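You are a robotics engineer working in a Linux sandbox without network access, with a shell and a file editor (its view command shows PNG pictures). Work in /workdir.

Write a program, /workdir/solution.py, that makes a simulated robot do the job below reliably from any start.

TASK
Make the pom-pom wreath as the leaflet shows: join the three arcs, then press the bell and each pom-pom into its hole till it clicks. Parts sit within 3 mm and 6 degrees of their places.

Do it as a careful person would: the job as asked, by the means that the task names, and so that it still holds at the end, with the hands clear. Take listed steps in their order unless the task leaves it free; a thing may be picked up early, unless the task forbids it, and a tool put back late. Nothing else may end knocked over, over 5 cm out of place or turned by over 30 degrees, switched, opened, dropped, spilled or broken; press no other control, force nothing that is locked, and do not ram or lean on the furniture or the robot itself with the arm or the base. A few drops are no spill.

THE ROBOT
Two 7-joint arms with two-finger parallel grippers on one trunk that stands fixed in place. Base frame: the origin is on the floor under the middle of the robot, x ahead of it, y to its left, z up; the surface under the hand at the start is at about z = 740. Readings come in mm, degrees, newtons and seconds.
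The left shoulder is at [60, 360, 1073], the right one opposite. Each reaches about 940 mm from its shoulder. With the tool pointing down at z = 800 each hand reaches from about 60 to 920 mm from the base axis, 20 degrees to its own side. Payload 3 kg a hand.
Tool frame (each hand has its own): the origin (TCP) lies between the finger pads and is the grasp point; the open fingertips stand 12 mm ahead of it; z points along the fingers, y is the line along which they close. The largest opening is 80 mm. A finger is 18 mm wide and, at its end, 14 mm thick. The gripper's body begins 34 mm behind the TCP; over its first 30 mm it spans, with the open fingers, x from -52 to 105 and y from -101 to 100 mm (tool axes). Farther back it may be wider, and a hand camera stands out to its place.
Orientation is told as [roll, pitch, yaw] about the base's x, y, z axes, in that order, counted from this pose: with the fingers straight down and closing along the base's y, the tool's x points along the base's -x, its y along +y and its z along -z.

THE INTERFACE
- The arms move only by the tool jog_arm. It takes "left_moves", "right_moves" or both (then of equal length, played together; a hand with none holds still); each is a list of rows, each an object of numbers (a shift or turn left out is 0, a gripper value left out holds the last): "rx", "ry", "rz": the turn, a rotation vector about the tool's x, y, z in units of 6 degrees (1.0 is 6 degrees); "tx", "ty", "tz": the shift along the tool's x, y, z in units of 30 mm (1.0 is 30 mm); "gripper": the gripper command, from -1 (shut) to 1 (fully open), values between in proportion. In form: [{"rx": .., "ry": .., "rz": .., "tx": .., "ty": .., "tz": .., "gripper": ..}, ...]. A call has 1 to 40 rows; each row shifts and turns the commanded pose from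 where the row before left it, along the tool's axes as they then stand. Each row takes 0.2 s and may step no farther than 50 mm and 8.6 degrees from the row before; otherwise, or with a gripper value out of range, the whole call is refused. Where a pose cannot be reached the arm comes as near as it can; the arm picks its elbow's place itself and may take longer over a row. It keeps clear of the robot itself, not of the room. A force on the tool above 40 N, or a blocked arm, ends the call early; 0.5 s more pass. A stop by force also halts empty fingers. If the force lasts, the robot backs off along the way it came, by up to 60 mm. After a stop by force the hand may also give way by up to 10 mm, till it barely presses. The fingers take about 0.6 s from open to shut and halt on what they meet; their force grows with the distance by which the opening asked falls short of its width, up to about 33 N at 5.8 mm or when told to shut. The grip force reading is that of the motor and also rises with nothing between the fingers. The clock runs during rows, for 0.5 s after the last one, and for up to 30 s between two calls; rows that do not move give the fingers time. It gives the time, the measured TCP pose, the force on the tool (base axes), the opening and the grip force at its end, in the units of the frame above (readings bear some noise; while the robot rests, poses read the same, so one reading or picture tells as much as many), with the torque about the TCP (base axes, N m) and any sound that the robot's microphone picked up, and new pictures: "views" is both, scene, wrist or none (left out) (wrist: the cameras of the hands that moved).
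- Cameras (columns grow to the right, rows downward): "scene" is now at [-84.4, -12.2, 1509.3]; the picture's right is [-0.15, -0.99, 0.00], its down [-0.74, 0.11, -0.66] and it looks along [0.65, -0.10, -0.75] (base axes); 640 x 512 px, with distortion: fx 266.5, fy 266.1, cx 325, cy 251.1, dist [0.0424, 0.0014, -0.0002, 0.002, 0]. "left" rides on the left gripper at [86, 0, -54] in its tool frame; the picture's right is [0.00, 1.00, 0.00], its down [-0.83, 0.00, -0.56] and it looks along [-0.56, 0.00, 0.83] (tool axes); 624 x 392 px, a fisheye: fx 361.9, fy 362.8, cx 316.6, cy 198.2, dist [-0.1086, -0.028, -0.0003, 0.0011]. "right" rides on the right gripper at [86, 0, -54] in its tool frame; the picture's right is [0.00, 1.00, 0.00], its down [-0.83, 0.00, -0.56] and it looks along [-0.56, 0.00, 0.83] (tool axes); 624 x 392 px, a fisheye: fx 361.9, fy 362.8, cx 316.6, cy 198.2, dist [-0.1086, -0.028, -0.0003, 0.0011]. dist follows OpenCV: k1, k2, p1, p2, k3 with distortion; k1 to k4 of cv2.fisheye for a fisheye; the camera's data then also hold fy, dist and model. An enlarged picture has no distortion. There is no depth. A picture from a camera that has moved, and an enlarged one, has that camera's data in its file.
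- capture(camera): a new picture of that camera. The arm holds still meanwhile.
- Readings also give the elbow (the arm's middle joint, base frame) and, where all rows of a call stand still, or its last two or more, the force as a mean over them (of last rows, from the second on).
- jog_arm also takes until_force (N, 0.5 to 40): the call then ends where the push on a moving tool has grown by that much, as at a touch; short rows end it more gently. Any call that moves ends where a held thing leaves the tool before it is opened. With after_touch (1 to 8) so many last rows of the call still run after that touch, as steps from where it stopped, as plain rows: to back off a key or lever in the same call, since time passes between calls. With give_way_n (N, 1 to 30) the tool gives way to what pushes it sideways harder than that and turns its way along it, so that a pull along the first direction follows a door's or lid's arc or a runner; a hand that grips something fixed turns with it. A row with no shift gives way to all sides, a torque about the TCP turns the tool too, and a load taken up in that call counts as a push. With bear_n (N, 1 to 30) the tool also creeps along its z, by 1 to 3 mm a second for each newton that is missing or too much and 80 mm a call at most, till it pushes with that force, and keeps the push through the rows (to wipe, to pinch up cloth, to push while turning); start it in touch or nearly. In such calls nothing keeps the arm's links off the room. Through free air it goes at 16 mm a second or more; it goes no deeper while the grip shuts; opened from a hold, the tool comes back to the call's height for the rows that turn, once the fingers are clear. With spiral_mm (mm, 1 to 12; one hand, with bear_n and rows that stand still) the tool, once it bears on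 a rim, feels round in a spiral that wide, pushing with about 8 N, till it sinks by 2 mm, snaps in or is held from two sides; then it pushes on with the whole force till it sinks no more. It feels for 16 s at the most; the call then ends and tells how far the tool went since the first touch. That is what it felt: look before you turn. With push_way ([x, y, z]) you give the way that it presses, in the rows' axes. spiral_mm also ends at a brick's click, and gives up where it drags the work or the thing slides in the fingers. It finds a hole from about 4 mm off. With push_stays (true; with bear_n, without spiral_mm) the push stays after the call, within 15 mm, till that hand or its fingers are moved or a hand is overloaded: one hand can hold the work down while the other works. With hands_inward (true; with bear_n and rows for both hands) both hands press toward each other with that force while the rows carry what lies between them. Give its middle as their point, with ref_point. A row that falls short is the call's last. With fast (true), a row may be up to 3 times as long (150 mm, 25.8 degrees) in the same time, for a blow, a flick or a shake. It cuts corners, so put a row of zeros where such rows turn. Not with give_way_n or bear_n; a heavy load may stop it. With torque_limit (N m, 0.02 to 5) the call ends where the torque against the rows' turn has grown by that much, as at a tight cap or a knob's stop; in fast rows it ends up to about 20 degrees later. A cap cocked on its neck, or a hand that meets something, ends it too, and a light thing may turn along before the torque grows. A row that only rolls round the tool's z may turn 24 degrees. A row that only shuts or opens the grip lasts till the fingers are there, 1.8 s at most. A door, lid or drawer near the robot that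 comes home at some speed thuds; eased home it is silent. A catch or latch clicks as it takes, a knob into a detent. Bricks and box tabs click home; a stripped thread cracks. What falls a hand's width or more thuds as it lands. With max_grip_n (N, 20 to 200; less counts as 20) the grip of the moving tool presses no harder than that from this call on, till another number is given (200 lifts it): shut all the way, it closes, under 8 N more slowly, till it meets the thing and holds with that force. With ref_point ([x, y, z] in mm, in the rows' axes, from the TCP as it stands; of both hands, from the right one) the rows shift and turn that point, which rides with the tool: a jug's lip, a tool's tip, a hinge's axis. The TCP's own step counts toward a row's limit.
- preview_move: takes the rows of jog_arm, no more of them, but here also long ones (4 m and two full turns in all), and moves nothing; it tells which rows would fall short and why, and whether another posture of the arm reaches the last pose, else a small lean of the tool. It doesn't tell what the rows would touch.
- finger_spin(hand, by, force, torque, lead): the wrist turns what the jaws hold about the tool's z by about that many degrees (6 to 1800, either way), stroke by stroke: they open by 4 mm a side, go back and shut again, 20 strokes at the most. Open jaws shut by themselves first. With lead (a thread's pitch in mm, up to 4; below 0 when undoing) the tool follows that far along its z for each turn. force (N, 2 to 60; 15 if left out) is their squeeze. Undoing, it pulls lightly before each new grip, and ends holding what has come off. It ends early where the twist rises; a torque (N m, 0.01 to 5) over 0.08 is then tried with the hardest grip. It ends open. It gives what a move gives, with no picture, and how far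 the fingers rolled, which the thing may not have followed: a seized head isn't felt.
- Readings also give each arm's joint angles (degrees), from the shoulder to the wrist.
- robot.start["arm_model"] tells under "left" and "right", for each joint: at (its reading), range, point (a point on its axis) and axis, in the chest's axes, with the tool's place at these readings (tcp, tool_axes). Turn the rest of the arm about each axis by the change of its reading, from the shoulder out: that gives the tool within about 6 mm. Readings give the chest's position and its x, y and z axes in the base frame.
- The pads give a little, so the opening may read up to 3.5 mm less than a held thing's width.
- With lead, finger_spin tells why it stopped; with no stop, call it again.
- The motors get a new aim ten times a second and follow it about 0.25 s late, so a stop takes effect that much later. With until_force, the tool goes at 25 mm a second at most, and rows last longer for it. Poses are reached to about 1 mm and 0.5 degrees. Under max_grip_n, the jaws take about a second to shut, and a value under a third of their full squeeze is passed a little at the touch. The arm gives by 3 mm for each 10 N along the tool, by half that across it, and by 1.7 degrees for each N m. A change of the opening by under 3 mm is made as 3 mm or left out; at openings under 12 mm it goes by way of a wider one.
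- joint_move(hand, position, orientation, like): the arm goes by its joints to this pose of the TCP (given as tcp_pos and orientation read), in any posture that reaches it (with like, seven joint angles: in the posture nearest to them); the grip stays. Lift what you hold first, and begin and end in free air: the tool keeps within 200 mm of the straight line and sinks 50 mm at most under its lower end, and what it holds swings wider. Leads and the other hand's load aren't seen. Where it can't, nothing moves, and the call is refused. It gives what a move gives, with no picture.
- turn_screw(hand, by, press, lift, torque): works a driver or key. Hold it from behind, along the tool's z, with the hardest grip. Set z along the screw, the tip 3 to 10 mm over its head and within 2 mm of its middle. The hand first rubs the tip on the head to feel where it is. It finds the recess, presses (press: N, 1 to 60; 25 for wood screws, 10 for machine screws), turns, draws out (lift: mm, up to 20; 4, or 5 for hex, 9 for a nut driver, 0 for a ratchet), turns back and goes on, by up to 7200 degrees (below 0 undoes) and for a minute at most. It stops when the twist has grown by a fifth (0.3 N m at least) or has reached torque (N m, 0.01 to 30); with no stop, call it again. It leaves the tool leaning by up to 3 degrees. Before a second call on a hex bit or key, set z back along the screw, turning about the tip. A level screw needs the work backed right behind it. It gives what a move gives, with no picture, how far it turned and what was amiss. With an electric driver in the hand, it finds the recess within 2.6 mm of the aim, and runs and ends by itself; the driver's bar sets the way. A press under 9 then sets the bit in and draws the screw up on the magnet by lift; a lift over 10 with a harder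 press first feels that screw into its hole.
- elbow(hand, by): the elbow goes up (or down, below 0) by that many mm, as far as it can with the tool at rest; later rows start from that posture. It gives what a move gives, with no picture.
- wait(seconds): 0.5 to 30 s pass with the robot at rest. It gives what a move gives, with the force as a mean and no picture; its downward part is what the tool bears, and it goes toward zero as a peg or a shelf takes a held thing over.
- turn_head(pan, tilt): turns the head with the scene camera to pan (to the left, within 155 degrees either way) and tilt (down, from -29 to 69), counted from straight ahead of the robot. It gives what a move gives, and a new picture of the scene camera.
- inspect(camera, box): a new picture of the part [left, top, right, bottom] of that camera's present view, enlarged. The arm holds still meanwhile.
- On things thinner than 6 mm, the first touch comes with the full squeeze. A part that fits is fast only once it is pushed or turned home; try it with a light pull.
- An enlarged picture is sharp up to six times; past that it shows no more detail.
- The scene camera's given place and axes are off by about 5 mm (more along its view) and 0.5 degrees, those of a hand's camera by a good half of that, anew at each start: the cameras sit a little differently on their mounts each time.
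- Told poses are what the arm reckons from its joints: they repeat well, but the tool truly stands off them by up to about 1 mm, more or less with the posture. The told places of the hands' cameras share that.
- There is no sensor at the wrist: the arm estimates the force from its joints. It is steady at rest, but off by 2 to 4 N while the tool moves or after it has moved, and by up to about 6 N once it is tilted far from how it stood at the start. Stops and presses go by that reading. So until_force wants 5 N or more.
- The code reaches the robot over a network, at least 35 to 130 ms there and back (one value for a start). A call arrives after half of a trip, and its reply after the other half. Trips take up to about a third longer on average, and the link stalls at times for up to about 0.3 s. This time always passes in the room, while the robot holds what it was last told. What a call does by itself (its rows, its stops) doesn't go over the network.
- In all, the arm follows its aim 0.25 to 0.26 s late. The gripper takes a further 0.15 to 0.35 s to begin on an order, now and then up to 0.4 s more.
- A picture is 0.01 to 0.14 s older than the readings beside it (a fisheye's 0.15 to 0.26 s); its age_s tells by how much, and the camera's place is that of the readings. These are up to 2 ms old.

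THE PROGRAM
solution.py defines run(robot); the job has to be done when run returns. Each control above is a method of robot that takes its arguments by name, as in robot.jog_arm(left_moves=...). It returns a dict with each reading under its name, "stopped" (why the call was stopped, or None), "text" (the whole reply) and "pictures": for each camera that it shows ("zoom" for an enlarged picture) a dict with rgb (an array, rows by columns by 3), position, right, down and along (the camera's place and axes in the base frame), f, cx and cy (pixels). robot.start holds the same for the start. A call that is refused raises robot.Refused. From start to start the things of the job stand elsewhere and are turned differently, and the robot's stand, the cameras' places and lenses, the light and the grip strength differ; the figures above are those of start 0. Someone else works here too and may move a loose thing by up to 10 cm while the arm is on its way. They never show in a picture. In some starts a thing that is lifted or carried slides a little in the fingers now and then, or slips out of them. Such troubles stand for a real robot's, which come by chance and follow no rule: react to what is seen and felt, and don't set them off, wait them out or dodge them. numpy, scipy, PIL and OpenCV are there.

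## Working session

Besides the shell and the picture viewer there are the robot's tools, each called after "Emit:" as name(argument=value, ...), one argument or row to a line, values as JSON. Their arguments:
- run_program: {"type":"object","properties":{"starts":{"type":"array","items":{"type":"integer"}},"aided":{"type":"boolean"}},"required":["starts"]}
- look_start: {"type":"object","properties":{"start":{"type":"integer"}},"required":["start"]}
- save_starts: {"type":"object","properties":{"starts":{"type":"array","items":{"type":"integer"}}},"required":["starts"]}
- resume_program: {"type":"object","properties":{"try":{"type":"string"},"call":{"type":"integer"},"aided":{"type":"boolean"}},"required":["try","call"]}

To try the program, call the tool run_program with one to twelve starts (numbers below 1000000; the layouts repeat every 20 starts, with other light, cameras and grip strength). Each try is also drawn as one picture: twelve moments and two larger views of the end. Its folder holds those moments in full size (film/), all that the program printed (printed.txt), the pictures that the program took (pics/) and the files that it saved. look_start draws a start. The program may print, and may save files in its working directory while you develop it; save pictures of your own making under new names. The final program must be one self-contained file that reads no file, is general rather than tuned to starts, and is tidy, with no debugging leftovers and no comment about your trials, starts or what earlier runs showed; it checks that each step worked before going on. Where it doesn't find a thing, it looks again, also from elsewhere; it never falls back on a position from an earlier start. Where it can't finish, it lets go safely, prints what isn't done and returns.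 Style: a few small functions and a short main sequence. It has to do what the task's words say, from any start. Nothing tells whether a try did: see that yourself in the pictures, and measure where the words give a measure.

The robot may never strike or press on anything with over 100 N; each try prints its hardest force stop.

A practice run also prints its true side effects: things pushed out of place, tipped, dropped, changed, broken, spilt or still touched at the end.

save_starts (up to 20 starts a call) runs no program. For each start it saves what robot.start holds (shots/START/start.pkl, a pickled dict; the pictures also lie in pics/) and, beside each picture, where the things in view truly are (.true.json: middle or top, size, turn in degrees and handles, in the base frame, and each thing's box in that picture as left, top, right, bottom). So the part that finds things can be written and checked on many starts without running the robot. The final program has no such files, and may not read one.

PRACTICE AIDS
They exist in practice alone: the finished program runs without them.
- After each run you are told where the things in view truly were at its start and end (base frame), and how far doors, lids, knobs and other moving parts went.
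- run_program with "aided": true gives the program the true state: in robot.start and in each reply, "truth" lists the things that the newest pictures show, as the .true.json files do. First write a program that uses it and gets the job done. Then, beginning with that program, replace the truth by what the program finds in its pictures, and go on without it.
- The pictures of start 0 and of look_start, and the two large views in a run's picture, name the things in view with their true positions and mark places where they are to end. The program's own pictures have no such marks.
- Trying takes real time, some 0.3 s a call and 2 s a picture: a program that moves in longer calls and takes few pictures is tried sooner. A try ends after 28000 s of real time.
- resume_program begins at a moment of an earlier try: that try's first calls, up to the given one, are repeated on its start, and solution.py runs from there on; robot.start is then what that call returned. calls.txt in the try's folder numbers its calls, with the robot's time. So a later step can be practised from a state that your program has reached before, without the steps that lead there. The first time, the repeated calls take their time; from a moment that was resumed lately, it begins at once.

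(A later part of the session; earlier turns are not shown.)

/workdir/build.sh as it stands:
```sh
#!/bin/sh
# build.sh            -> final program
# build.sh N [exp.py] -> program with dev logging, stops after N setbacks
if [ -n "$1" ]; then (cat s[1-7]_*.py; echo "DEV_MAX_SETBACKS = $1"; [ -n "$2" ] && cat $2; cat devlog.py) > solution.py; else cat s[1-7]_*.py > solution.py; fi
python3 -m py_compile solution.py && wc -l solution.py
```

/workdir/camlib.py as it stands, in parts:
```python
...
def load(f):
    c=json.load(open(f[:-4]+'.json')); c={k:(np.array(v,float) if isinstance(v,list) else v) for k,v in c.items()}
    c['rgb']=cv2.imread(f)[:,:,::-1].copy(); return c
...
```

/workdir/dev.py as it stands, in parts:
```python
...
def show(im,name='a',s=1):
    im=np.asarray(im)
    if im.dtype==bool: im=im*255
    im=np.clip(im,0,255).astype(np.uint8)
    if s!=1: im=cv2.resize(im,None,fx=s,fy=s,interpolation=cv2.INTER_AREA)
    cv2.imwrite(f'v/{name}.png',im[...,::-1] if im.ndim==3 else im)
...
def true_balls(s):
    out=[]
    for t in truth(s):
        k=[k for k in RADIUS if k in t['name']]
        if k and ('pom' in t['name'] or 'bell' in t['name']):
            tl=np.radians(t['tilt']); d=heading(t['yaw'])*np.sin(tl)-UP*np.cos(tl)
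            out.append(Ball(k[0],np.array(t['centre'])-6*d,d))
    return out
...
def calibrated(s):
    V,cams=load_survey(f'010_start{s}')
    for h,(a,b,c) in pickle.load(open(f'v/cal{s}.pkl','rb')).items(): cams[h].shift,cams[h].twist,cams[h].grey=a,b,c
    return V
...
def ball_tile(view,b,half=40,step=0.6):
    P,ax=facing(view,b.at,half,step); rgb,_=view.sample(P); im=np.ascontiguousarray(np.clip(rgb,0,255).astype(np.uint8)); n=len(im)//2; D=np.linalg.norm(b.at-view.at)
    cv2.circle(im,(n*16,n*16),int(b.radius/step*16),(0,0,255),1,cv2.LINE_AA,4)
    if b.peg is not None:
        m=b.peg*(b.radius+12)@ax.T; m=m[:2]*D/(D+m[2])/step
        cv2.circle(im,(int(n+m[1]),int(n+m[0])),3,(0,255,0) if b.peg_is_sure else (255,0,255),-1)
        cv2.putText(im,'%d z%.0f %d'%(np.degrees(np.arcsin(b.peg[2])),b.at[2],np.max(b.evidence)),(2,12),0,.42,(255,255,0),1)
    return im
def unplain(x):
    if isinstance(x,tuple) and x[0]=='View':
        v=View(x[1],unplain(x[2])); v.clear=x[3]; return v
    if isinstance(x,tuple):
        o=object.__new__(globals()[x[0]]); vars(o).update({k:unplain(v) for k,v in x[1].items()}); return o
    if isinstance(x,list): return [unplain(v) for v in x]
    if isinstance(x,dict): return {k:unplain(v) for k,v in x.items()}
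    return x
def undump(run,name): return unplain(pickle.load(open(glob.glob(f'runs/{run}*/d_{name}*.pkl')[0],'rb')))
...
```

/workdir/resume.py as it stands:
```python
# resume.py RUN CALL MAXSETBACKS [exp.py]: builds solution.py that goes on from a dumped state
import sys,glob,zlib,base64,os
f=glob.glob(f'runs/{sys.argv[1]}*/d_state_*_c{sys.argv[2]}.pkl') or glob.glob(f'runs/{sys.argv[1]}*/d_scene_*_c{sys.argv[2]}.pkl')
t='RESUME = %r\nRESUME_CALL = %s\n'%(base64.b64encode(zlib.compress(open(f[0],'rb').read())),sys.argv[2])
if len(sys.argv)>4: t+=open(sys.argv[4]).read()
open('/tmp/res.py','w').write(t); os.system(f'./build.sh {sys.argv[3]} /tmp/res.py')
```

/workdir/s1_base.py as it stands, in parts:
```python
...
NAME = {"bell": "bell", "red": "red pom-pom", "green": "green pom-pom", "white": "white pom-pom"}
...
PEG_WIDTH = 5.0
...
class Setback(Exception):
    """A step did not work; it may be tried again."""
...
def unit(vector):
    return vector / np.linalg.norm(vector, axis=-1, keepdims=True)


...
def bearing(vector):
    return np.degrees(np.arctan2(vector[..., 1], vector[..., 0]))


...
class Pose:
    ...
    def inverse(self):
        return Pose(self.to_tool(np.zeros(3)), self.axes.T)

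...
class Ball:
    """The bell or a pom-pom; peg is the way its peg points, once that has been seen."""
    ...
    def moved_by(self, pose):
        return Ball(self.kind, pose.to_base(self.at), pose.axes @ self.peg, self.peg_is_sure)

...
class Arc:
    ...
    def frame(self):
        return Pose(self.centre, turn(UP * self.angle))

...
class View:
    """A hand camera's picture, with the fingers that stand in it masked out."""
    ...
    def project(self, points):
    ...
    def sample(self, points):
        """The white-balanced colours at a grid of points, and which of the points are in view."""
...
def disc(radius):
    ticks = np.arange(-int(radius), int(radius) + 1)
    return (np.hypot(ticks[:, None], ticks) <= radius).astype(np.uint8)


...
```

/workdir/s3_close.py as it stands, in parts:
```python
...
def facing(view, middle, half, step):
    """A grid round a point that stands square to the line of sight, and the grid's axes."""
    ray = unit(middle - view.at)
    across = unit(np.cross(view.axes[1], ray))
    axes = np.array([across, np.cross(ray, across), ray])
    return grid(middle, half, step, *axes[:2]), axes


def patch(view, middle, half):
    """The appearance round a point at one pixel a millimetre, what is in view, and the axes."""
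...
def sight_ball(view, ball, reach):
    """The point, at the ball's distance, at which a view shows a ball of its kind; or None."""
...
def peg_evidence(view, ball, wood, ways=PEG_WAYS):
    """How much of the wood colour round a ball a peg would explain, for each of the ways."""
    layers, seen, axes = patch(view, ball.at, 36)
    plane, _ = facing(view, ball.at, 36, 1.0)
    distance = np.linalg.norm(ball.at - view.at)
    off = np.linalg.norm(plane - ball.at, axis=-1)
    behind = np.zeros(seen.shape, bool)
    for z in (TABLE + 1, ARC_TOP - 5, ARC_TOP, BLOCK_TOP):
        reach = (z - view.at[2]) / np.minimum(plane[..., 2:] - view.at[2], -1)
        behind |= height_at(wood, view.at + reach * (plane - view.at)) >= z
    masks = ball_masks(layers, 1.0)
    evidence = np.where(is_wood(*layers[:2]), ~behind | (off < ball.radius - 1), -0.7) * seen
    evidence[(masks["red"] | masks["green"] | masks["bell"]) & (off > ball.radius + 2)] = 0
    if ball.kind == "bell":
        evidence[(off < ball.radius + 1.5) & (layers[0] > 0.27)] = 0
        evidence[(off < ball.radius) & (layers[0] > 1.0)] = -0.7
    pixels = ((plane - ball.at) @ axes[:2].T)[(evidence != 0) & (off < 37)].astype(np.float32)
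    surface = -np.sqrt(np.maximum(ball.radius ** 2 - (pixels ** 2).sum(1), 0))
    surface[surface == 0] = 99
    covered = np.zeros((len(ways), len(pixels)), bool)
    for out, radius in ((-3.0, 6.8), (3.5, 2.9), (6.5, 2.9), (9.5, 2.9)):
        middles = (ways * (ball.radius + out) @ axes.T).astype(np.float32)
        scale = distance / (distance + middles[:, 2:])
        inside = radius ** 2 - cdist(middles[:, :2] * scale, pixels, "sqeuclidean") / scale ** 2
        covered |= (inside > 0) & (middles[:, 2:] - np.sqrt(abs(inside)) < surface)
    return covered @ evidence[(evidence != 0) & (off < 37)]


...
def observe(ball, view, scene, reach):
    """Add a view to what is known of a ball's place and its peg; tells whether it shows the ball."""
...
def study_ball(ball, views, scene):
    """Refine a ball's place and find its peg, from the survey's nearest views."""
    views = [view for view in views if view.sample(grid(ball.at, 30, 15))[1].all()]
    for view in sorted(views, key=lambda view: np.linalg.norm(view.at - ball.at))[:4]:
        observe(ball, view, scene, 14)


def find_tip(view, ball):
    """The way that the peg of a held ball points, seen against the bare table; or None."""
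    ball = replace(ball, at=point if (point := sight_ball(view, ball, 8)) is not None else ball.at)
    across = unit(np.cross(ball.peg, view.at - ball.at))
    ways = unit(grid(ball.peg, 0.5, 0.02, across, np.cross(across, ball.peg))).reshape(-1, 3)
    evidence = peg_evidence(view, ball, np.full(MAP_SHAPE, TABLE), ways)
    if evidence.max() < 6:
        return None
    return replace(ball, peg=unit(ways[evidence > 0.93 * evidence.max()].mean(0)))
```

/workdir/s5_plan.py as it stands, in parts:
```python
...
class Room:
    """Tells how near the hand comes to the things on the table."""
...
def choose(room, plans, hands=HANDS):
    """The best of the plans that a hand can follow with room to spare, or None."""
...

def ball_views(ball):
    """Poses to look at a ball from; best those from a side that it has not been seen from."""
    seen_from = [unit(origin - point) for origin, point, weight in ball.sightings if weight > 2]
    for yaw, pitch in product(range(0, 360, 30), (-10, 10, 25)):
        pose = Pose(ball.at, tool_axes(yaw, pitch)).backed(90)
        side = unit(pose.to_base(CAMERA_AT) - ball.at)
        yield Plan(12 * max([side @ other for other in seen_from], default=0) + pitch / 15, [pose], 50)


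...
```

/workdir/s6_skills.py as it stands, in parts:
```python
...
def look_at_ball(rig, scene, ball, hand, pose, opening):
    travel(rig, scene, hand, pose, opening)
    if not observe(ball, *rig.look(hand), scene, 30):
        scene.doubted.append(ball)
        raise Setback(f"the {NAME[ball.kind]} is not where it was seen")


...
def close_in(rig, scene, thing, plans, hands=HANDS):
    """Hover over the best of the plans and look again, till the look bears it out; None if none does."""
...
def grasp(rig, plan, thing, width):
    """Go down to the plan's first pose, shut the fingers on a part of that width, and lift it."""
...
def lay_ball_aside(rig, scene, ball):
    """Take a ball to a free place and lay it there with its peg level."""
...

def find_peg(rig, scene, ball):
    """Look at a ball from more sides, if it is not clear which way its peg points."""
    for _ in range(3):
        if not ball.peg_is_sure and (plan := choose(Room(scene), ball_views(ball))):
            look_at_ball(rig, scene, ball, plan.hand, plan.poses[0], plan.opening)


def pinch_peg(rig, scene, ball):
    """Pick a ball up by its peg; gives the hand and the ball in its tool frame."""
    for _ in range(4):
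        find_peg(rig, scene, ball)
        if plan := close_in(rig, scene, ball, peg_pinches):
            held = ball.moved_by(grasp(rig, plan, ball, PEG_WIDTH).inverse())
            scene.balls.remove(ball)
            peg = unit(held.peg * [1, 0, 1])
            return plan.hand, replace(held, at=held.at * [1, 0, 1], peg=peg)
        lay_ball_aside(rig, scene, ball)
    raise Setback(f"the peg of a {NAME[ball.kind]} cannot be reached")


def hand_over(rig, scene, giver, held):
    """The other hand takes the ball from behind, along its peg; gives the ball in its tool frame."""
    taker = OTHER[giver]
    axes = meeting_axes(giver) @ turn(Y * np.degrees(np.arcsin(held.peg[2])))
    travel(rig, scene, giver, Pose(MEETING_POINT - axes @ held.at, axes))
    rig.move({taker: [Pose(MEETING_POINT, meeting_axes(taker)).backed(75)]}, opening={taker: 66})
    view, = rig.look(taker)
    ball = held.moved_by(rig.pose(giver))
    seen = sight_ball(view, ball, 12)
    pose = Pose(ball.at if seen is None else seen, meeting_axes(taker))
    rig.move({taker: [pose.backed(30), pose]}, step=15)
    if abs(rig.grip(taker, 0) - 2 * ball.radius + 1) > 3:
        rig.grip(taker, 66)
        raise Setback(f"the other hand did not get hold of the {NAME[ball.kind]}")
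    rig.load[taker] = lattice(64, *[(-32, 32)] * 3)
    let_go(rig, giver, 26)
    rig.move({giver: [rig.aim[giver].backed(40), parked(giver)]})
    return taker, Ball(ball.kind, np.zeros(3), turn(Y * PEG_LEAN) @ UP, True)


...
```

Emit:
run_program(
  starts=[25,27,26],
)

```text
start 25: the program ran to its end; ended at 239 s after 118 calls; force stops 0; side effects: none; picture: runs/019_start25/film.png
truly, at the start (base frame, mm): hanger arc middle [666.0, -111.0, 746.0], turned -74.0 degrees; wreath arc middle [553.0, 12.0, 746.0], turned 3.0 degrees; wreath arc middle [571.0, -285.0, 746.0], turned -173.0 degrees; big white pom-pom middle [761.0, 78.0, 757.0], turned 123.0 degrees; wreath bell middle [703.0, -426.0, 760.0], turned -22.0 degrees; big white pom-pom middle [551.0, -76.0, 757.0], turned 44.0 degrees; big green pom-pom middle [740.0, -480.0, 760.0], turned -11.0 degrees; big white pom-pom middle [446.0, -365.0, 760.0], turned -142.0 degrees; big red pom-pom middle [541.0, 261.0, 760.0], turned 157.0 degrees; big white pom-pom middle [666.0, 257.0, 760.0], turned 28.0 degrees; big green pom-pom middle [469.0, 66.0, 760.0], turned -168.0 degrees; big white pom-pom middle [632.0, -569.0, 757.0], turned 37.0 degrees; big red pom-pom middle [544.0, -551.0, 760.0], turned -144.0 degrees; big white pom-pom middle [744.0, -323.0, 760.0], turned -42.0 degrees; big green pom-pom middle [750.0, 31.0, 760.0], turned -141.0 degrees; pom-pom block middle [595.0, -420.0, 751.0], turned -90.0 degrees
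truly, at the end (base frame, mm): hanger arc middle [342.0, -59.0, 746.0], turned 59.0 degrees; wreath arc middle [470.0, -66.0, 746.0], turned -61.0 degrees; wreath arc middle [409.0, -169.0, 746.0], turned 179.0 degrees; big white pom-pom middle [761.0, 78.0, 757.0], turned 123.0 degrees; wreath bell middle [567.0, -289.0, 758.0], turned -179.0 degrees; big white pom-pom middle [420.0, 142.0, 757.0], turned -15.0 degrees; big green pom-pom middle [740.0, -480.0, 760.0], turned -11.0 degrees; big white pom-pom middle [446.0, -365.0, 760.0], turned -142.0 degrees; big red pom-pom middle [541.0, 261.0, 760.0], turned 157.0 degrees; big white pom-pom middle [666.0, 257.0, 760.0], turned 28.0 degrees; big green pom-pom middle [469.0, 66.0, 760.0], turned -168.0 degrees; big white pom-pom middle [632.0, -569.0, 757.0], turned 37.0 degrees; big red pom-pom middle [544.0, -551.0, 760.0], turned -144.0 degrees; big white pom-pom middle [744.0, -323.0, 760.0], turned -42.0 degrees; big green pom-pom middle [750.0, 31.0, 760.0], turned -141.0 degrees; pom-pom block middle [595.0, -420.0, 751.0], turned -90.0 degrees
SystemError: too many setbacks: the peg of a bell cannot be reached
time 238.9 misses 0

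start 27: the program ran to its end; ended at 227 s after 106 calls; force stops 0; side effects: wreath bell is still touched; picture: runs/019_start27/film.png
truly, at the start (base frame, mm): hanger arc middle [692.0, 148.0, 746.0], turned -74.0 degrees; wreath arc middle [511.0, 142.0, 746.0], turned 74.0 degrees; wreath arc middle [583.0, -27.0, 746.0], turned -179.0 degrees; big white pom-pom middle [645.0, 337.0, 760.0], turned 44.0 degrees; wreath bell middle [741.0, -239.0, 758.0], turned 141.0 degrees; big white pom-pom middle [739.0, 173.0, 757.0], turned 29.0 degrees; big green pom-pom middle [566.0, -278.0, 760.0], turned 61.0 degrees; big white pom-pom middle [605.0, -78.0, 764.0], turned -88.0 degrees; big red pom-pom middle [590.0, 507.0, 760.0], turned -30.0 degrees; big white pom-pom middle [694.0, 258.0, 760.0], turned 154.0 degrees; big green pom-pom middle [619.0, 193.0, 763.0], turned -23.0 degrees; big white pom-pom middle [444.0, -196.0, 760.0], turned -4.0 degrees; big red pom-pom middle [485.0, -283.0, 760.0], turned 161.0 degrees; big white pom-pom middle [744.0, -81.0, 760.0], turned 94.0 degrees; big green pom-pom middle [457.0, 467.0, 760.0], turned -6.0 degrees; turned post middle [583.0, -377.0, 825.0], turned -90.0 degrees
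truly, at the end (base frame, mm): hanger arc middle [342.0, 62.0, 746.0], turned 59.0 degrees; wreath arc middle [470.0, 55.0, 746.0], turned -61.0 degrees; wreath arc middle [408.0, -48.0, 746.0], turned 179.0 degrees; big white pom-pom middle [645.0, 337.0, 760.0], turned 44.0 degrees; wreath bell middle [492.0, 99.0, 846.0], turned -137.0 degrees; big white pom-pom middle [499.0, 270.0, 757.0], turned -51.0 degrees; big green pom-pom middle [566.0, -278.0, 760.0], turned 61.0 degrees; big white pom-pom middle [420.0, -331.0, 760.0], turned -140.0 degrees; big red pom-pom middle [590.0, 507.0, 760.0], turned -30.0 degrees; big white pom-pom middle [694.0, 258.0, 760.0], turned 154.0 degrees; big green pom-pom middle [592.0, 121.0, 760.0], turned 162.0 degrees; big white pom-pom middle [444.0, -196.0, 760.0], turned -4.0 degrees; big red pom-pom middle [485.0, -283.0, 760.0], turned 161.0 degrees; big white pom-pom middle [744.0, -81.0, 760.0], turned 94.0 degrees; big green pom-pom middle [457.0, 467.0, 760.0], turned -6.0 degrees; turned post middle [583.0, -377.0, 825.0], turned -90.0 degrees
SystemError: too many setbacks: there is no room over the hole
time 227.2 misses 0

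start 26: the program ran to its end; ended at 122 s after 52 calls; force stops 0; side effects: wreath arc1 is still touched; picture: runs/019_start26/film.png
truly, at the start (base frame, mm): hanger arc middle [637.0, -77.0, 746.0], turned -164.0 degrees; wreath arc middle [622.0, 76.0, 746.0], turned 0.0 degrees; wreath arc middle [584.0, -226.0, 746.0], turned -178.0 degrees; big white pom-pom middle [442.0, 277.0, 760.0], turned 136.0 degrees; wreath bell middle [663.0, -292.0, 754.0], turned 44.0 degrees; big white pom-pom middle [746.0, 115.0, 760.0], turned -77.0 degrees; big green pom-pom middle [460.0, -241.0, 760.0], turned -134.0 degrees; big white pom-pom middle [467.0, -361.0, 760.0], turned 176.0 degrees; big red pom-pom middle [523.0, 318.0, 760.0], turned -171.0 degrees; big white pom-pom middle [759.0, 240.0, 760.0], turned 144.0 degrees; big green pom-pom middle [680.0, 53.0, 772.0], turned 109.0 degrees; big white pom-pom middle [657.0, -484.0, 760.0], turned -173.0 degrees; big red pom-pom middle [738.0, -271.0, 760.0], turned 107.0 degrees; big white pom-pom middle [734.0, -459.0, 760.0], turned 156.0 degrees; big green pom-pom middle [469.0, -101.0, 760.0], turned 27.0 degrees; pom-pom block middle [595.0, 210.0, 751.0], turned -90.0 degrees
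truly, at the end (base frame, mm): hanger arc middle [479.0, -1.0, 746.0], turned -59.0 degrees; wreath arc middle [676.0, 34.0, 746.0], turned -1.0 degrees; wreath arc middle [584.0, -226.0, 746.0], turned -178.0 degrees; big white pom-pom middle [442.0, 277.0, 760.0], turned 136.0 degrees; wreath bell middle [663.0, -292.0, 754.0], turned 44.0 degrees; big white pom-pom middle [746.0, 115.0, 760.0], turned -77.0 degrees; big green pom-pom middle [460.0, -241.0, 760.0], turned -134.0 degrees; big white pom-pom middle [467.0, -361.0, 760.0], turned 176.0 degrees; big red pom-pom middle [523.0, 318.0, 760.0], turned -171.0 degrees; big white pom-pom middle [759.0, 240.0, 760.0], turned 144.0 degrees; big green pom-pom middle [612.0, 329.0, 760.0], turned -142.0 degrees; big white pom-pom middle [657.0, -484.0, 760.0], turned -173.0 degrees; big red pom-pom middle [738.0, -271.0, 760.0], turned 107.0 degrees; big white pom-pom middle [734.0, -459.0, 760.0], turned 156.0 degrees; big green pom-pom middle [482.0, -487.0, 760.0], turned 58.0 degrees; pom-pom block middle [595.0, 210.0, 751.0], turned -90.0 degrees
SystemError: too many setbacks: the arm was stopped: stopped in row 8 (left hand): the force on the tool changed by as much as was asked; the commande
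time 121.5 misses 0
```

```bash
cd /workdir && for s in 25 27 26; do cut -c1-200 runs/019_start$s/log.txt | sed -n '8,200p' | grep -v "look_at_arc\|  grasped.*w 4[34]"; echo; done; python3 -c "
import cv2,numpy as np
cv2.imwrite('v/a.png',np.vstack([cv2.imread(f'runs/019_start{s}/tiles.png') for s in (25,27,26)]))"
```

```text
  67.0 c23 carry_arc
  93.7 c36 join_arc
  96.7 c38   fit look_at_ring 1 [0 1 2 3] moved [ 0.4  0.  -0. ] [-0. -0.  0.]
 110.5 c46   fit join_arc 1 [1 2 3] moved [-0.7  0.6  0.4] [ 0.1  0.  -0.2]
 111.8 c47    jog lower_arc right [-0.2  0.2 15.6] [-0.   0.1  0. ] F [0.9, -1.6, 0.1] w 43.2 
 114.4 c48    jog lower_arc right [-0.4 -0.1  0.2] [ 0.1  0.1 -0.1] F [0.6, -2.3, 1.8] w 43.2 ['touch']
 119.3 c52   fit look_at_ring 2 [0 1 2 3 4 5 6 7] moved [-0.4 -0.3 -0.1] [-0.1  0.  -0.1]
 119.3 c52 join_arc
 123.5 c54   fit look_at_ring 2 [0 1 2 3 4 5 6 7] moved [-0.6 -0.3 -0. ] [-0.1  0.   0. ]
 137.8 c62   fit join_arc 1 [1 2 3] moved [0.1 1.5 0.3] [-0.1 -0.  -0.1]
 139.1 c63    jog lower_arc right [ 0.5  0.6 15.8] [-0.2  0.1 -0.1] F [0.4, -1.4, 1.6] w 44.3 
 142.0 c64    jog lower_arc right [1.4 1.  0.6] [-0.  -0.1 -0.2] F [2.7, -1.2, 1.8] w 44.3 ['touch']
 146.7 c68   fit look_at_ring 3 [ 0  1  2  3  4  5  6  7  8  9 10 11] moved [ 0.7  0.3 -0.3] [ 0.1  0.1 -0.1]
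 146.7 c68 fit_ball bell 0
 151.0 c70   observe bell True [ 709.  -422.8  757.5] moved [-5.7 12.3 -0. ] peg -30 el -40 turned 105 True 20
 151.0 c70  aside bell [ 709.  -422.8  757.5] el -40 True
 157.0 c72   observe bell True [ 708.1 -423.9  758.9] moved [-0.9 -1.1  1.4] peg -167 el 19 turned 138 False 0
 163.3 c76   grasped right [ 708.1 -424.1  759.7] [  0.3  11.7 180. ] err [ 0.2 -0.2 -0.2] w 33.5 cost -1
 174.9 c82   observe bell True [ 593.2 -268.1  757.5] moved [19.2 19.9 -0.5] peg 58 el -9 turned 43 False 0
 181.2 c84   observe bell True [ 593.3 -268.8  758.2] moved [ 0.2 -0.7  0.7] peg 87 el -34 turned 36 True 266
 181.2 c84  aside bell [ 593.3 -268.8  758.2] el -34 True
 183.8 c86   observe bell True [ 593.6 -268.8  758.2] moved [ 0.3 -0.  -0. ] peg 87 el -32 turned 1 True 535
 190.3 c90   grasped right [ 594.3 -268.5  759.5] [  0.    0.1 -90.1] err [0.7 0.3 0.3] w 33.1 cost -9
 203.6 c96   observe bell True [ 579.8 -270.9  757.5] moved [-0.2  1.1 -0.5] peg -93 el -11 turned 9 False 252
 203.6 c96  aside bell [ 579.8 -270.9  757.5] el -11 False
 206.6 c98   observe bell True [ 579.9 -270.6  757.5] moved [ 0.1  0.4 -0. ] peg -92 el -9 turned 2 True 521
 213.7 c102   grasped right [ 580.5 -269.7  758.7] [-0.2  0.4 89.8] err [0.6 0.9 0.2] w 33.1 cost -11
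 222.8 c108   observe bell True [ 570.7 -280.   757.5] moved [ -7.3 -10.   -0.5] peg -122 el -30 turned 31 True 276
 222.8 c108  aside bell [ 570.7 -280.   757.5] el -30 True
 225.5 c110   observe bell True [ 570.8 -279.8  757. ] moved [ 0.2  0.1 -0.5] peg -122 el -29 turned 2 True 548
 232.0 c114   grasped right [ 570.7 -279.7  757.6] [ 0.3  0.1 59.9] err [-0.1  0.1 -0.4] w 33.1 cost -11
 238.9 c118 SETBACK the peg of a bell cannot be reached ['fit_ball']
 238.9 c118 SystemError: too many setbacks: the peg of a bell cannot be reached

  57.0 c19   grasped left [615.5 187.6 759.8] [-0.2 12.1 29.9] err [ 0.6 -0.1 -0.2] w 38.6 cost -4
  66.7 c23  aside white [735.7 165.7 761.5] el -34 True
  72.7 c25   observe white True [735.7 166.5 762.2] moved [-0.   0.8  0.7] peg 61 el -34 turned 0 True 38
  79.2 c29   grasped left [736.2 166.7 769.1] [-0.1  0.4 15.2] err [ 0.5  0.2 -0.1] w 38.9 cost 6
  85.5 c31    jog lay_ball_aside left [493.1 280.7 767.8]  F [1.9, -1.7, 0.6] w 38.9 ['touch']
 104.5 c41    jog carry_arc left [383.5 104.2 753.7]  F [-1.0, -0.2, 0.6] w 44.1 ['touch']
 109.1 c45 join_arc
 109.1 c45  aside white [609.  -84.2 760.9] el 29 True
 116.7 c48   observe white True [608.4 -83.8 761.6] moved [-0.6  0.4  0.7] peg 119 el 29 turned 0 True 186
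 123.0 c52   grasped right [608.5 -83.5 762.6] [  0.1   0.2 104.8] err [ 0.1  0.3 -0. ] w 38.4 cost -4
 134.9 c58   fit look_at_ring 1 [0 1 2 3] moved [-0.   0.5 -0.9] [-0.   0.   0.1]
 147.5 c66   fit join_arc 1 [1 2 3] moved [ 0.4 -0.8 -0.7] [ 0.1  0.1 -0.3]
 148.7 c67    jog lower_arc right [ 0.2 -0.5 14.6] [ 0.2  0.1 -0.4] F [-1.6, 1.5, 0.2] w 44.1 
 151.2 c68    jog lower_arc right [ 0.7 -0.5  0.1] [ 0.2  0.1 -0.4] F [-0.7, 0.7, 1.5] w 44.1 ['touch']
 155.6 c72   fit look_at_ring 2 [0 1 2 3 4 5 6 7] moved [-0.1 -0.  -0. ] [-0.3  0.3 -0.2]
 155.6 c72 join_arc
 165.1 c75   fit look_at_ring 2 [0 1 2 3 4 5 6 7] moved [-0.5 -1.3 -0.5] [0.3 0.1 0. ]
 182.6 c83   fit join_arc 1 [1 2 3] moved [ 0.9 -1.9 -0.6] [-0.1 -0.  -0.8]
 183.8 c84    jog lower_arc left [ 0.6  0.2 14.9] [ 0.1 -0.1 -0.3] F [0.4, -1.1, 0.0] w 43.3 
 186.1 c85    jog lower_arc left [ 1.1 -0.3  0.1] [-0.3 -0.  -0.3] F [0.2, -1.1, 5.4] w 43.3 
 191.3 c89   fit look_at_ring 3 [ 0  1  2  3  4  5  6  7  8  9 10 11] moved [ 0.4  0.2 -0.2] [-0.1  0.1 -0.4]
 191.3 c89 fit_ball bell 0
 202.0 c92   observe bell True [ 746.3 -242.5  756.7] moved [ 0.2  0.2 -0.2] peg 142 el -3 turned 3 True 340
 208.0 c96   grasped right [ 722.2 -222.8  758.1] [  0.4   0.  -38.1] err [ 0.3  0.6 -0.6] w 4.6 cost -9
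 215.8 c99   taker sees [ 1.4 -0.2  1.4]
 227.2 c106   tip left ball [0.4 6.8 1. ] lean 6.0 -12.6 tip [ 3.5  0.3 29.6]
 227.2 c106 SETBACK there is no room over the hole ['fit_ball']
 227.2 c106 SystemError: too many setbacks: there is no room over the hole

  67.8 c23 carry_arc
  89.0 c35 join_arc
  89.0 c35  aside green [672.9  50.  772. ] el -7 True
  97.3 c38   observe green True [673.1  50.5 773.1] moved [0.2 0.5 1.1] peg 22 el 2 turned 10 True 60
 103.9 c42   grasped left [673.2  50.2 773.8] [-0.2  0.3 14.8] err [ 0.1 -0.3 -0.3] w 39.0 cost -9
 114.6 c48   fit look_at_ring 1 [0 1 2 3] moved [ 0.3 -0.8  0.2] [-0.   0.1  0. ]
 121.5 c52    jog grasp left [620.6  88.6 764.3]  F [-1.0, 1.4, 0.6] w 61.9 ['touch']
 121.5 c52 SETBACK the arm was stopped: stopped in row 8 (left hand): the force on the tool changed by as much as was asked; the commanded pose now lies on the row's line, as far along as the tool got
 121.5 c52 SystemError: too many setbacks: the arm was stopped: stopped in row 8 (left hand): the force on the tool changed by as much as was asked; the commanded pose now lies on the row's line, as f
```

View /workdir/v/a.png

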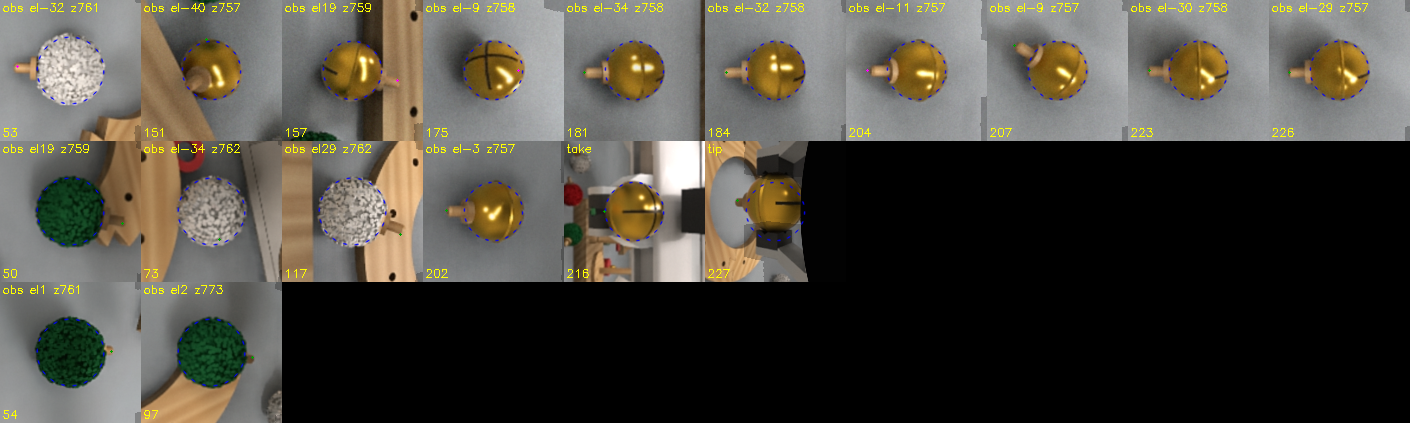

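```bash
cd /workdir && grep "look_at_arc" runs/019_start26/log.txt | tail -1; python3 - <<'E'
from dev import *
import os
d='runs/019_start25/pics/'; F=sorted(glob.glob(d+'*right.png'))[-10:]
sc,cams=undump('019_start25','scene'); pos=[(709,-423),(708,-424),(593,-268),(593,-269),(593.6,-268.8),(580,-271),(580,-270.6),(570.7,-280),(570.8,-279.8)]
ims=[]
for f,p in zip(F[1:],pos):
    v=View(camlib.load(f),cams[1]); c=np.array([*p,757.5]); rgb,_=v.sample(facing(v,c,36,0.25)[0]); im=np.ascontiguousarray(np.clip(rgb,0,255).astype(np.uint8))
    for r in (17.5,29.5): cv2.circle(im,(144,144),int(r*4),(0,0,255),1)
    cv2.putText(im,'%s view %.0f from vert, az %.0f'%(f[-13:-10],np.degrees(np.arccos(unit(v.at-c)[2])),bearing(v.at-c)),(2,12),0,.45,(255,255,0),1); ims.append(im)
ims.append(ims[0]*0)
show(np.vstack([np.hstack(ims[:5]),np.hstack(ims[5:])]))
E
```

```text
 118.0 c50   fit look_at_arc 1 [0 1 2 3] moved [0.2 0.9 0.3] [-0.  -0.  -0.2]
```

View /workdir/v/a.png

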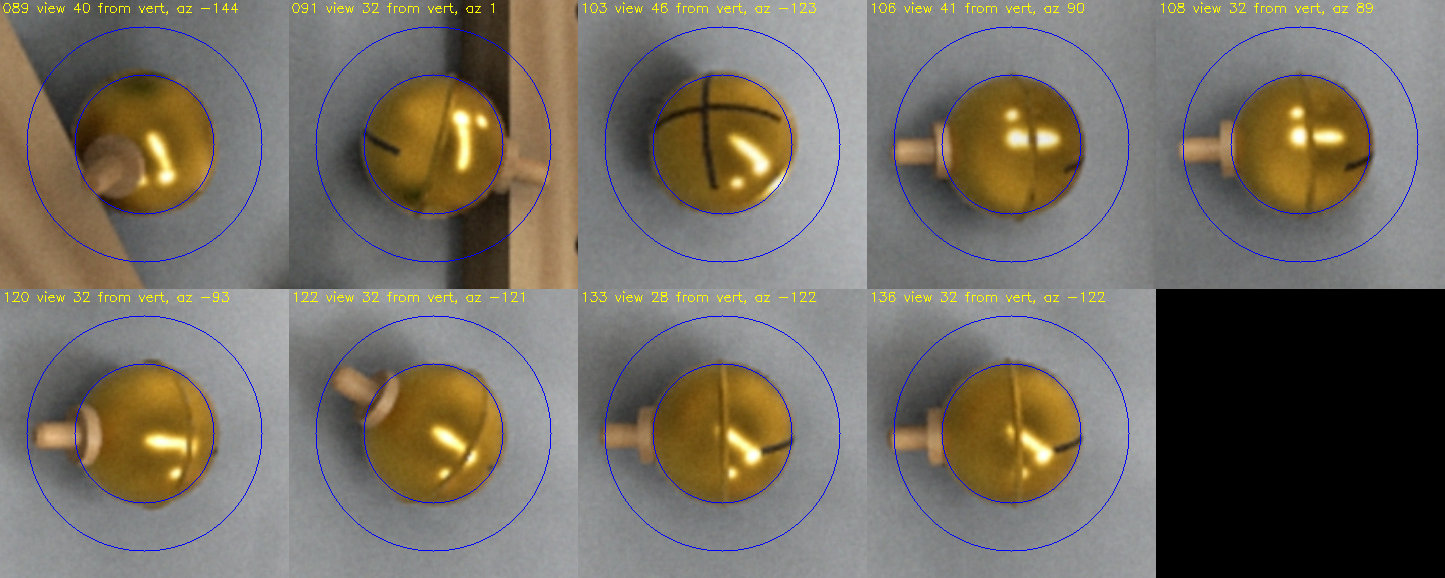

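```bash
cd /workdir && python3 - <<'E'
s=open('s3_close.py').read()
old=s[s.index('    if ball.kind == "bell":\n        evidence[(off'):s.index('    pixels = ((plane - ball.at)')]
s=s.replace(old,'''    if ball.kind == "bell":  # its rim and the haloes of its glints have the tint of wood
        solid = cv2.morphologyEx((evidence > 0).astype(np.uint8), cv2.MORPH_OPEN, disc(2)) > 0
        glint = cv2.dilate((layers[2] > np.median(layers[2][off < ball.radius]) + 0.55).astype(np.uint8), disc(3)) > 0
        evidence[(off < ball.radius + 1.5) & (glint | (evidence > 0) & ~solid)] = 0
''')
s=s.replace('''    ball = replace(ball, at=point if (point := sight_ball(view, ball, 8)) is not None else ball.at)
''','')
open('s3_close.py','w').write(s)
s=open('s6_skills.py').read()
a=s.index('def find_peg'); b=s.index('def hand_over')
s=s[:a]+'''def pinch_peg(rig, scene, ball):
    """Pick a ball up by its peg, laying it elsewhere first if need be; gives the hand and the ball in its frame."""
    for _ in range(10):
        if plan := close_in(rig, scene, ball, peg_pinches):
            held = ball.moved_by(grasp(rig, plan, ball, PEG_WIDTH).inverse())
            scene.balls.remove(ball)
            return plan.hand, replace(held, at=held.at * [1, 0, 1], peg=unit(held.peg * [1, 0, 1]))
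        if not ball.peg_is_sure and len(close_views(ball)) < 3 and (plan := choose(Room(scene), ball_views(ball))):
            look_at_ball(rig, scene, ball, plan.hand, plan.poses[0], plan.opening)
        else:
            lay_ball_aside(rig, scene, ball)
    raise Setback(f"the peg of a {NAME[ball.kind]} cannot be reached")


'''+s[b:]
open('s6_skills.py','w').write(s)
s=open('s5_plan.py').read()
s=s.replace('''def ball_views(ball):''','''def close_views(ball):
    """The sides from which a ball has been seen from near by."""
    return [unit(origin - point) for origin, point, weight in ball.sightings if weight > 2]


def ball_views(ball):''')
s=s.replace('''    seen_from = [unit(origin - point) for origin, point, weight in ball.sightings if weight > 2]
''','').replace('for other in seen_from]','for other in close_views(ball)]')
open('s5_plan.py','w').write(s)
E
cat > t13.py <<'E'
from dev import *
d='runs/019_start25/pics/'; F=sorted(glob.glob(d+'*right.png'))[-10:]
sc,cams=undump('019_start25','scene'); pos=[(709,-423),(708,-424),(593,-268),(593,-269),(593.6,-268.8),(580,-271),(580,-270.6),(570.7,-280),(570.8,-279.8)]
sc.arcs=[]; ims=[]
for f,p in zip(F[1:],pos):
    v=View(camlib.load(f),cams[1]); b=Ball('bell',np.array([*p,757.5])); observe(b,v,sc,10); ims.append(ball_tile(v,b))
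    print(f[-13:-10],'%.0f %.0f'%(bearing(b.peg),np.degrees(np.arcsin(b.peg[2]))),b.peg_is_sure,b.evidence.max().round(),end=' | ')
for s in range(20,30):
    V=calibrated(s); sc=pickle.load(open(f'v/scene{s}.pkl','rb')); b=[b for b in sc.balls if b.kind=='bell'][0]; b=Ball('bell',b.at); study_ball(b,V,sc); t=[t for t in true_balls(s) if t.kind=='bell'][0]
    print('\n',s,'%.0f %.0f'%(bearing(b.peg),np.degrees(np.arcsin(b.peg[2]))),b.peg_is_sure,np.max(b.evidence).round(),b.at,'true el %.0f'%np.degrees(np.arcsin(t.peg[2])),t.at+6*t.peg,end='')
E
python3 t13.py
```

```text
089 -116 28 False 662.0 | 091 5 35 False 742.0 | 103 -123 18 False 526.0 | 106 85 14 False 663.0 | 108 86 17 False 728.0 | 120 -97 28 False 736.0 | 122 -99 26 False 758.0 | 133 -125 32 False 837.0 | 136 -135 34 False 751.0 | 
 20 -20 73 False 348.0 [ 665.03 -195.96  770.31] true el -0 [ 669. -192.  770.]
 21 58 49 False 190.0 [ 630.67 -535.81  756.7 ] true el -0 [ 627. -533.  758.]
 22 150 13 False 276.0 [ 730.09 -348.39  756.87] true el -0 [ 725. -345.  758.]
 23 178 37 True 167.0 [ 710.31 -315.55  757.92] true el 90 [ 709. -316.  763.]
 24 3 62 False 357.0 [ 588.94 -309.83  757.44] true el -0 [ 594. -315.  758.]
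 25 176 31 False 254.0 [ 708.24 -423.91  758.82] true el 28 [ 703. -426.  760.]
 26 177 41 False 291.0 [ 657.12 -290.37  757.58] true el -26 [ 663. -292.  754.]
 27 145 11 False 336.0 [ 746.15 -243.    756.87] true el -0 [ 741. -239.  758.]
 28 24 49 False 315.0 [ 472.06 -249.73  756.86] true el -0 [ 473. -256.  758.]
 29 -174 44 False 311.0 [ 649.84 -228.52  757.38] true el -26 [ 653. -224.  754.]
```

```bash
cd /workdir && python3 - <<'E'
s=open('s3_close.py').read()
old=s[s.index('    if ball.kind == "bell":  #'):s.index('    pixels = ((plane - ball.at)')]
s=s.replace(old,'''    if ball.kind == "bell":  # its rim and the haloes of its glints have the tint of wood
        brass = (off < ball.radius + 2) & (layers[0] > 0.95)
        solid = cv2.morphologyEx(((evidence > 0) & ~brass).astype(np.uint8), cv2.MORPH_OPEN, disc(2)) > 0
        glint = cv2.dilate((layers[2] > np.median(layers[2][off < ball.radius]) + 0.6).astype(np.uint8), disc(3)) > 0
        evidence[(off < ball.radius + 2) & (glint | (evidence > 0) & ~solid)] = 0
        evidence[brass & seen] = -0.7
''')
open('s3_close.py','w').write(s)
E
python3 t13.py; python3 - <<'E'
from dev import *
d='runs/019_start25/pics/'; F=sorted(glob.glob(d+'*right.png'))[-10:]
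sc,cams=undump('019_start25','scene'); pos=[(709,-423),(708,-424),(593,-268),(593,-269),(593.6,-268.8),(580,-271),(580,-270.6),(570.7,-280),(570.8,-279.8)]
R=[]
for f,p in zip(F[1:],pos):
    v=View(camlib.load(f),cams[1]); l,seen,_=patch(v,np.array([*p,757.5]),36)
    R.append(np.vstack([np.dstack([l[0]*130]*3),np.dstack([l[1]*400]*3),np.dstack([128+l[2]*100]*3)]))
show(cv2.resize(np.hstack(R),None,fx=2.2,fy=2.2,interpolation=cv2.INTER_NEAREST))
print(); print(l[0][36,4:56:3].round(2)); print(l[1][36,4:56:3].round(2)); print(l[2][36,4:56:3].round(2))
E
```

```text
089 -164 24 True 582.0 | 091 -169 10 False 0.0 | 103 63 -6 False 0.0 | 106 87 -33 True 401.0 | 108 87 -29 True 368.0 | 120 -93 -4 True 631.0 | 122 -92 -7 True 589.0 | 133 -122 -29 True 343.0 | 136 -123 -29 True 363.0 | 
 20 -13 -22 False 0.0 [ 665.03 -195.96  770.31] true el -0 [ 669. -192.  770.]
 21 124 -3 True 159.0 [ 630.67 -535.81  756.7 ] true el -0 [ 627. -533.  758.]
 22 149 -0 True 235.0 [ 730.09 -348.39  756.87] true el -0 [ 725. -345.  758.]
 23 24 86 True 132.0 [ 710.31 -315.55  757.92] true el 90 [ 709. -316.  763.]
 24 -42 -2 True 199.0 [ 588.94 -309.83  757.44] true el -0 [ 594. -315.  758.]
 25 -162 25 True 213.0 [ 708.24 -423.91  758.82] true el 28 [ 703. -426.  760.]
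 26 -24 -39 False 1.0 [ 657.12 -290.37  757.58] true el -26 [ 663. -292.  754.]
 27 140 -2 True 282.0 [ 746.15 -243.    756.87] true el -0 [ 741. -239.  758.]
 28 -72 -1 True 218.0 [ 472.06 -249.73  756.86] true el -0 [ 473. -256.  758.]
 29 49 -26 True 137.0 [ 649.84 -228.52  757.38] true el -26 [ 653. -224.  754.]
[0.07 0.6  0.64 0.65 0.6  1.06 1.6  1.71 1.72 1.7  1.56 1.47 0.86 1.63 1.64 1.52 0.94 0.02]
[0.04 0.24 0.25 0.26 0.23 0.33 0.32 0.33 0.33 0.32 0.29 0.28 0.16 0.3  0.32 0.3  0.23 0.  ]
[-0.32 -0.2  -0.17 -0.29 -0.11 -0.37 -0.56 -0.53 -0.48 -0.47 -0.24 -0.05  0.25 -0.28 -0.27 -0.12 -0.14  0.08]
```

```bash
cd /workdir && python3 resume.py 019_start27 89 0
```

```text
1574 solution.py
```

Emit:
resume_program(
  try="019_start27",
  call=89,
)

```text
start 27: the program ran to its end; ended at 264 s after 43 calls; force stops 0; side effects: wreath bell is still touched; picture: runs/020_start27/film.png
truly, at the start (base frame, mm): hanger arc middle [692.0, 148.0, 746.0], turned -74.0 degrees; wreath arc middle [511.0, 142.0, 746.0], turned 74.0 degrees; wreath arc middle [583.0, -27.0, 746.0], turned -179.0 degrees; big white pom-pom middle [645.0, 337.0, 760.0], turned 44.0 degrees; wreath bell middle [741.0, -239.0, 758.0], turned 141.0 degrees; big white pom-pom middle [739.0, 173.0, 757.0], turned 29.0 degrees; big green pom-pom middle [566.0, -278.0, 760.0], turned 61.0 degrees; big white pom-pom middle [605.0, -78.0, 764.0], turned -88.0 degrees; big red pom-pom middle [590.0, 507.0, 760.0], turned -30.0 degrees; big white pom-pom middle [694.0, 258.0, 760.0], turned 154.0 degrees; big green pom-pom middle [619.0, 193.0, 763.0], turned -23.0 degrees; big white pom-pom middle [444.0, -196.0, 760.0], turned -4.0 degrees; big red pom-pom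 middle [485.0, -283.0, 760.0], turned 161.0 degrees; big white pom-pom middle [744.0, -81.0, 760.0], turned 94.0 degrees; big green pom-pom middle [457.0, 467.0, 760.0], turned -6.0 degrees; turned post middle [583.0, -377.0, 825.0], turned -90.0 degrees
truly, at the end (base frame, mm): hanger arc middle [341.0, 60.0, 746.0], turned 60.0 degrees; wreath arc middle [470.0, 54.0, 746.0], turned -61.0 degrees; wreath arc middle [409.0, -50.0, 746.0], turned 179.0 degrees; big white pom-pom middle [645.0, 337.0, 760.0], turned 44.0 degrees; wreath bell middle [349.0, 83.0, 802.0], turned -137.0 degrees; big white pom-pom middle [499.0, 270.0, 757.0], turned -51.0 degrees; big green pom-pom middle [566.0, -278.0, 760.0], turned 61.0 degrees; big white pom-pom middle [420.0, -331.0, 760.0], turned -140.0 degrees; big red pom-pom middle [590.0, 507.0, 760.0], turned -30.0 degrees; big white pom-pom middle [694.0, 258.0, 760.0], turned 154.0 degrees; big green pom-pom middle [592.0, 121.0, 760.0], turned 162.0 degrees; big white pom-pom middle [444.0, -196.0, 760.0], turned -4.0 degrees; big red pom-pom middle [485.0, -283.0, 760.0], turned 161.0 degrees; big white pom-pom middle [744.0, -81.0, 760.0], turned 94.0 degrees; big green pom-pom middle [457.0, 467.0, 760.0], turned -6.0 degrees; turned post middle [583.0, -377.0, 825.0], turned -90.0 degrees
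SystemError: too many setbacks: the peg does not find the hole
time 263.8 misses 4
```

```bash
cd /workdir && cut -c1-200 runs/020_start27/log.txt; python3 - <<'E'
from dev import *
ims=[]
for f in sorted(glob.glob('runs/020_start27/d_tip*'))[:2]:
    v,b,p=unplain(pickle.load(open(f,'rb'))); im=np.ascontiguousarray(v.picture['rgb']); r=find_tip(v,b)
    for q,c in ((b.at,(0,0,255)),(b.tip,(0,0,255)),(r.tip,(0,255,0))): cv2.circle(im,tuple(np.rint(v.project(q)).astype(int).tolist()),2,c,-1)
    ims.append(im)
F=sorted(glob.glob('runs/020_start27/pics/*left.png')); 
show(np.vstack([np.hstack(ims),np.hstack([cv2.imread(F[-1])[...,::-1],cv2.imread(F[-3])[...,::-1]])]))
E
```

```text
 191.3 c89 stand_clear
 191.3 c89 fit_ball bell 0
 202.0 c92   observe bell True [ 746.5 -242.5  756.8] moved [ 0.3  0.3 -0.2] peg 142 el -3 turned 3 True 718
 208.1 c96   grasped right [ 722.  -223.4  758.4] [  0.1  -0.3 -38.2] err [-0.1 -0.  -0.4] w 4.4 cost -9
 216.0 c99   taker sees [ 1.3 -0.1  1.1]
 227.6 c106   tip left ball [0. 0. 0.] lean 10.1 2.3 tip [ 5.2  1.2 29. ]
 230.2 c108   fit find_hole 3 [0 1 2 4 5 6 7] moved [-0.2 -0.5 -0.3] [ 0.2 -0.1  0. ]
 233.2 c110    jog press left [-0.2  0.4 13.5] [-0.1 -0.   0.2] F [0.3, -0.3, 0.2] w 33.8 ['touch']
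 233.2 c110   press False
 237.0 c113   tip left ball [-3.   0.   3.1] lean 11.2 2.4 tip [ 2.7  1.3 32. ]
 239.5 c115   fit find_hole 3 [0 1 2 4 5 6 7] moved [-0.  -0.3 -0.3] [ 0.2 -0.  -0. ]
 243.0 c117    jog press left [ 0.4 -0.2  8.8] [ 0.1 -0.2  0.3] F [0.7, -2.4, 3.9] w 33.8 ['touch']
 243.0 c117   press False
 247.1 c120   tip left ball [-0.2  0.   0.2] lean 10.1 2.3 tip [ 4.9  1.2 29.3]
 249.6 c122   fit find_hole 3 [0 1 2 4 5 6 7] moved [-0.1 -0.  -0.4] [ 0.  -0.1  0.2]
 252.8 c124    jog press left [-0.7  0.2 13.1] [ 0.1  0.2 -0.3] F [2.5, -1.7, 2.0] w 33.8 ['touch']
 252.8 c124   press False
 256.6 c127   tip left ball [-2.8  0.   2.8] lean 11.2 2.4 tip [ 3.   1.3 31.7]
 259.1 c129   fit find_hole 3 [0 1 2 4 5 6 7] moved [ 0.2 -0.  -0.3] [ 0.2  0.1 -0.1]
 262.7 c131    jog press left [ 0.9 -1.1  8.5] [-0.1 -0.1 -0.3] F [0.0, -1.4, 2.9] w 33.8 ['touch']
 262.7 c131   press False
 263.8 c132 SETBACK the peg does not find the hole ['fit_ball']
 263.8 c132 SystemError: too many setbacks: the peg does not find the hole
```

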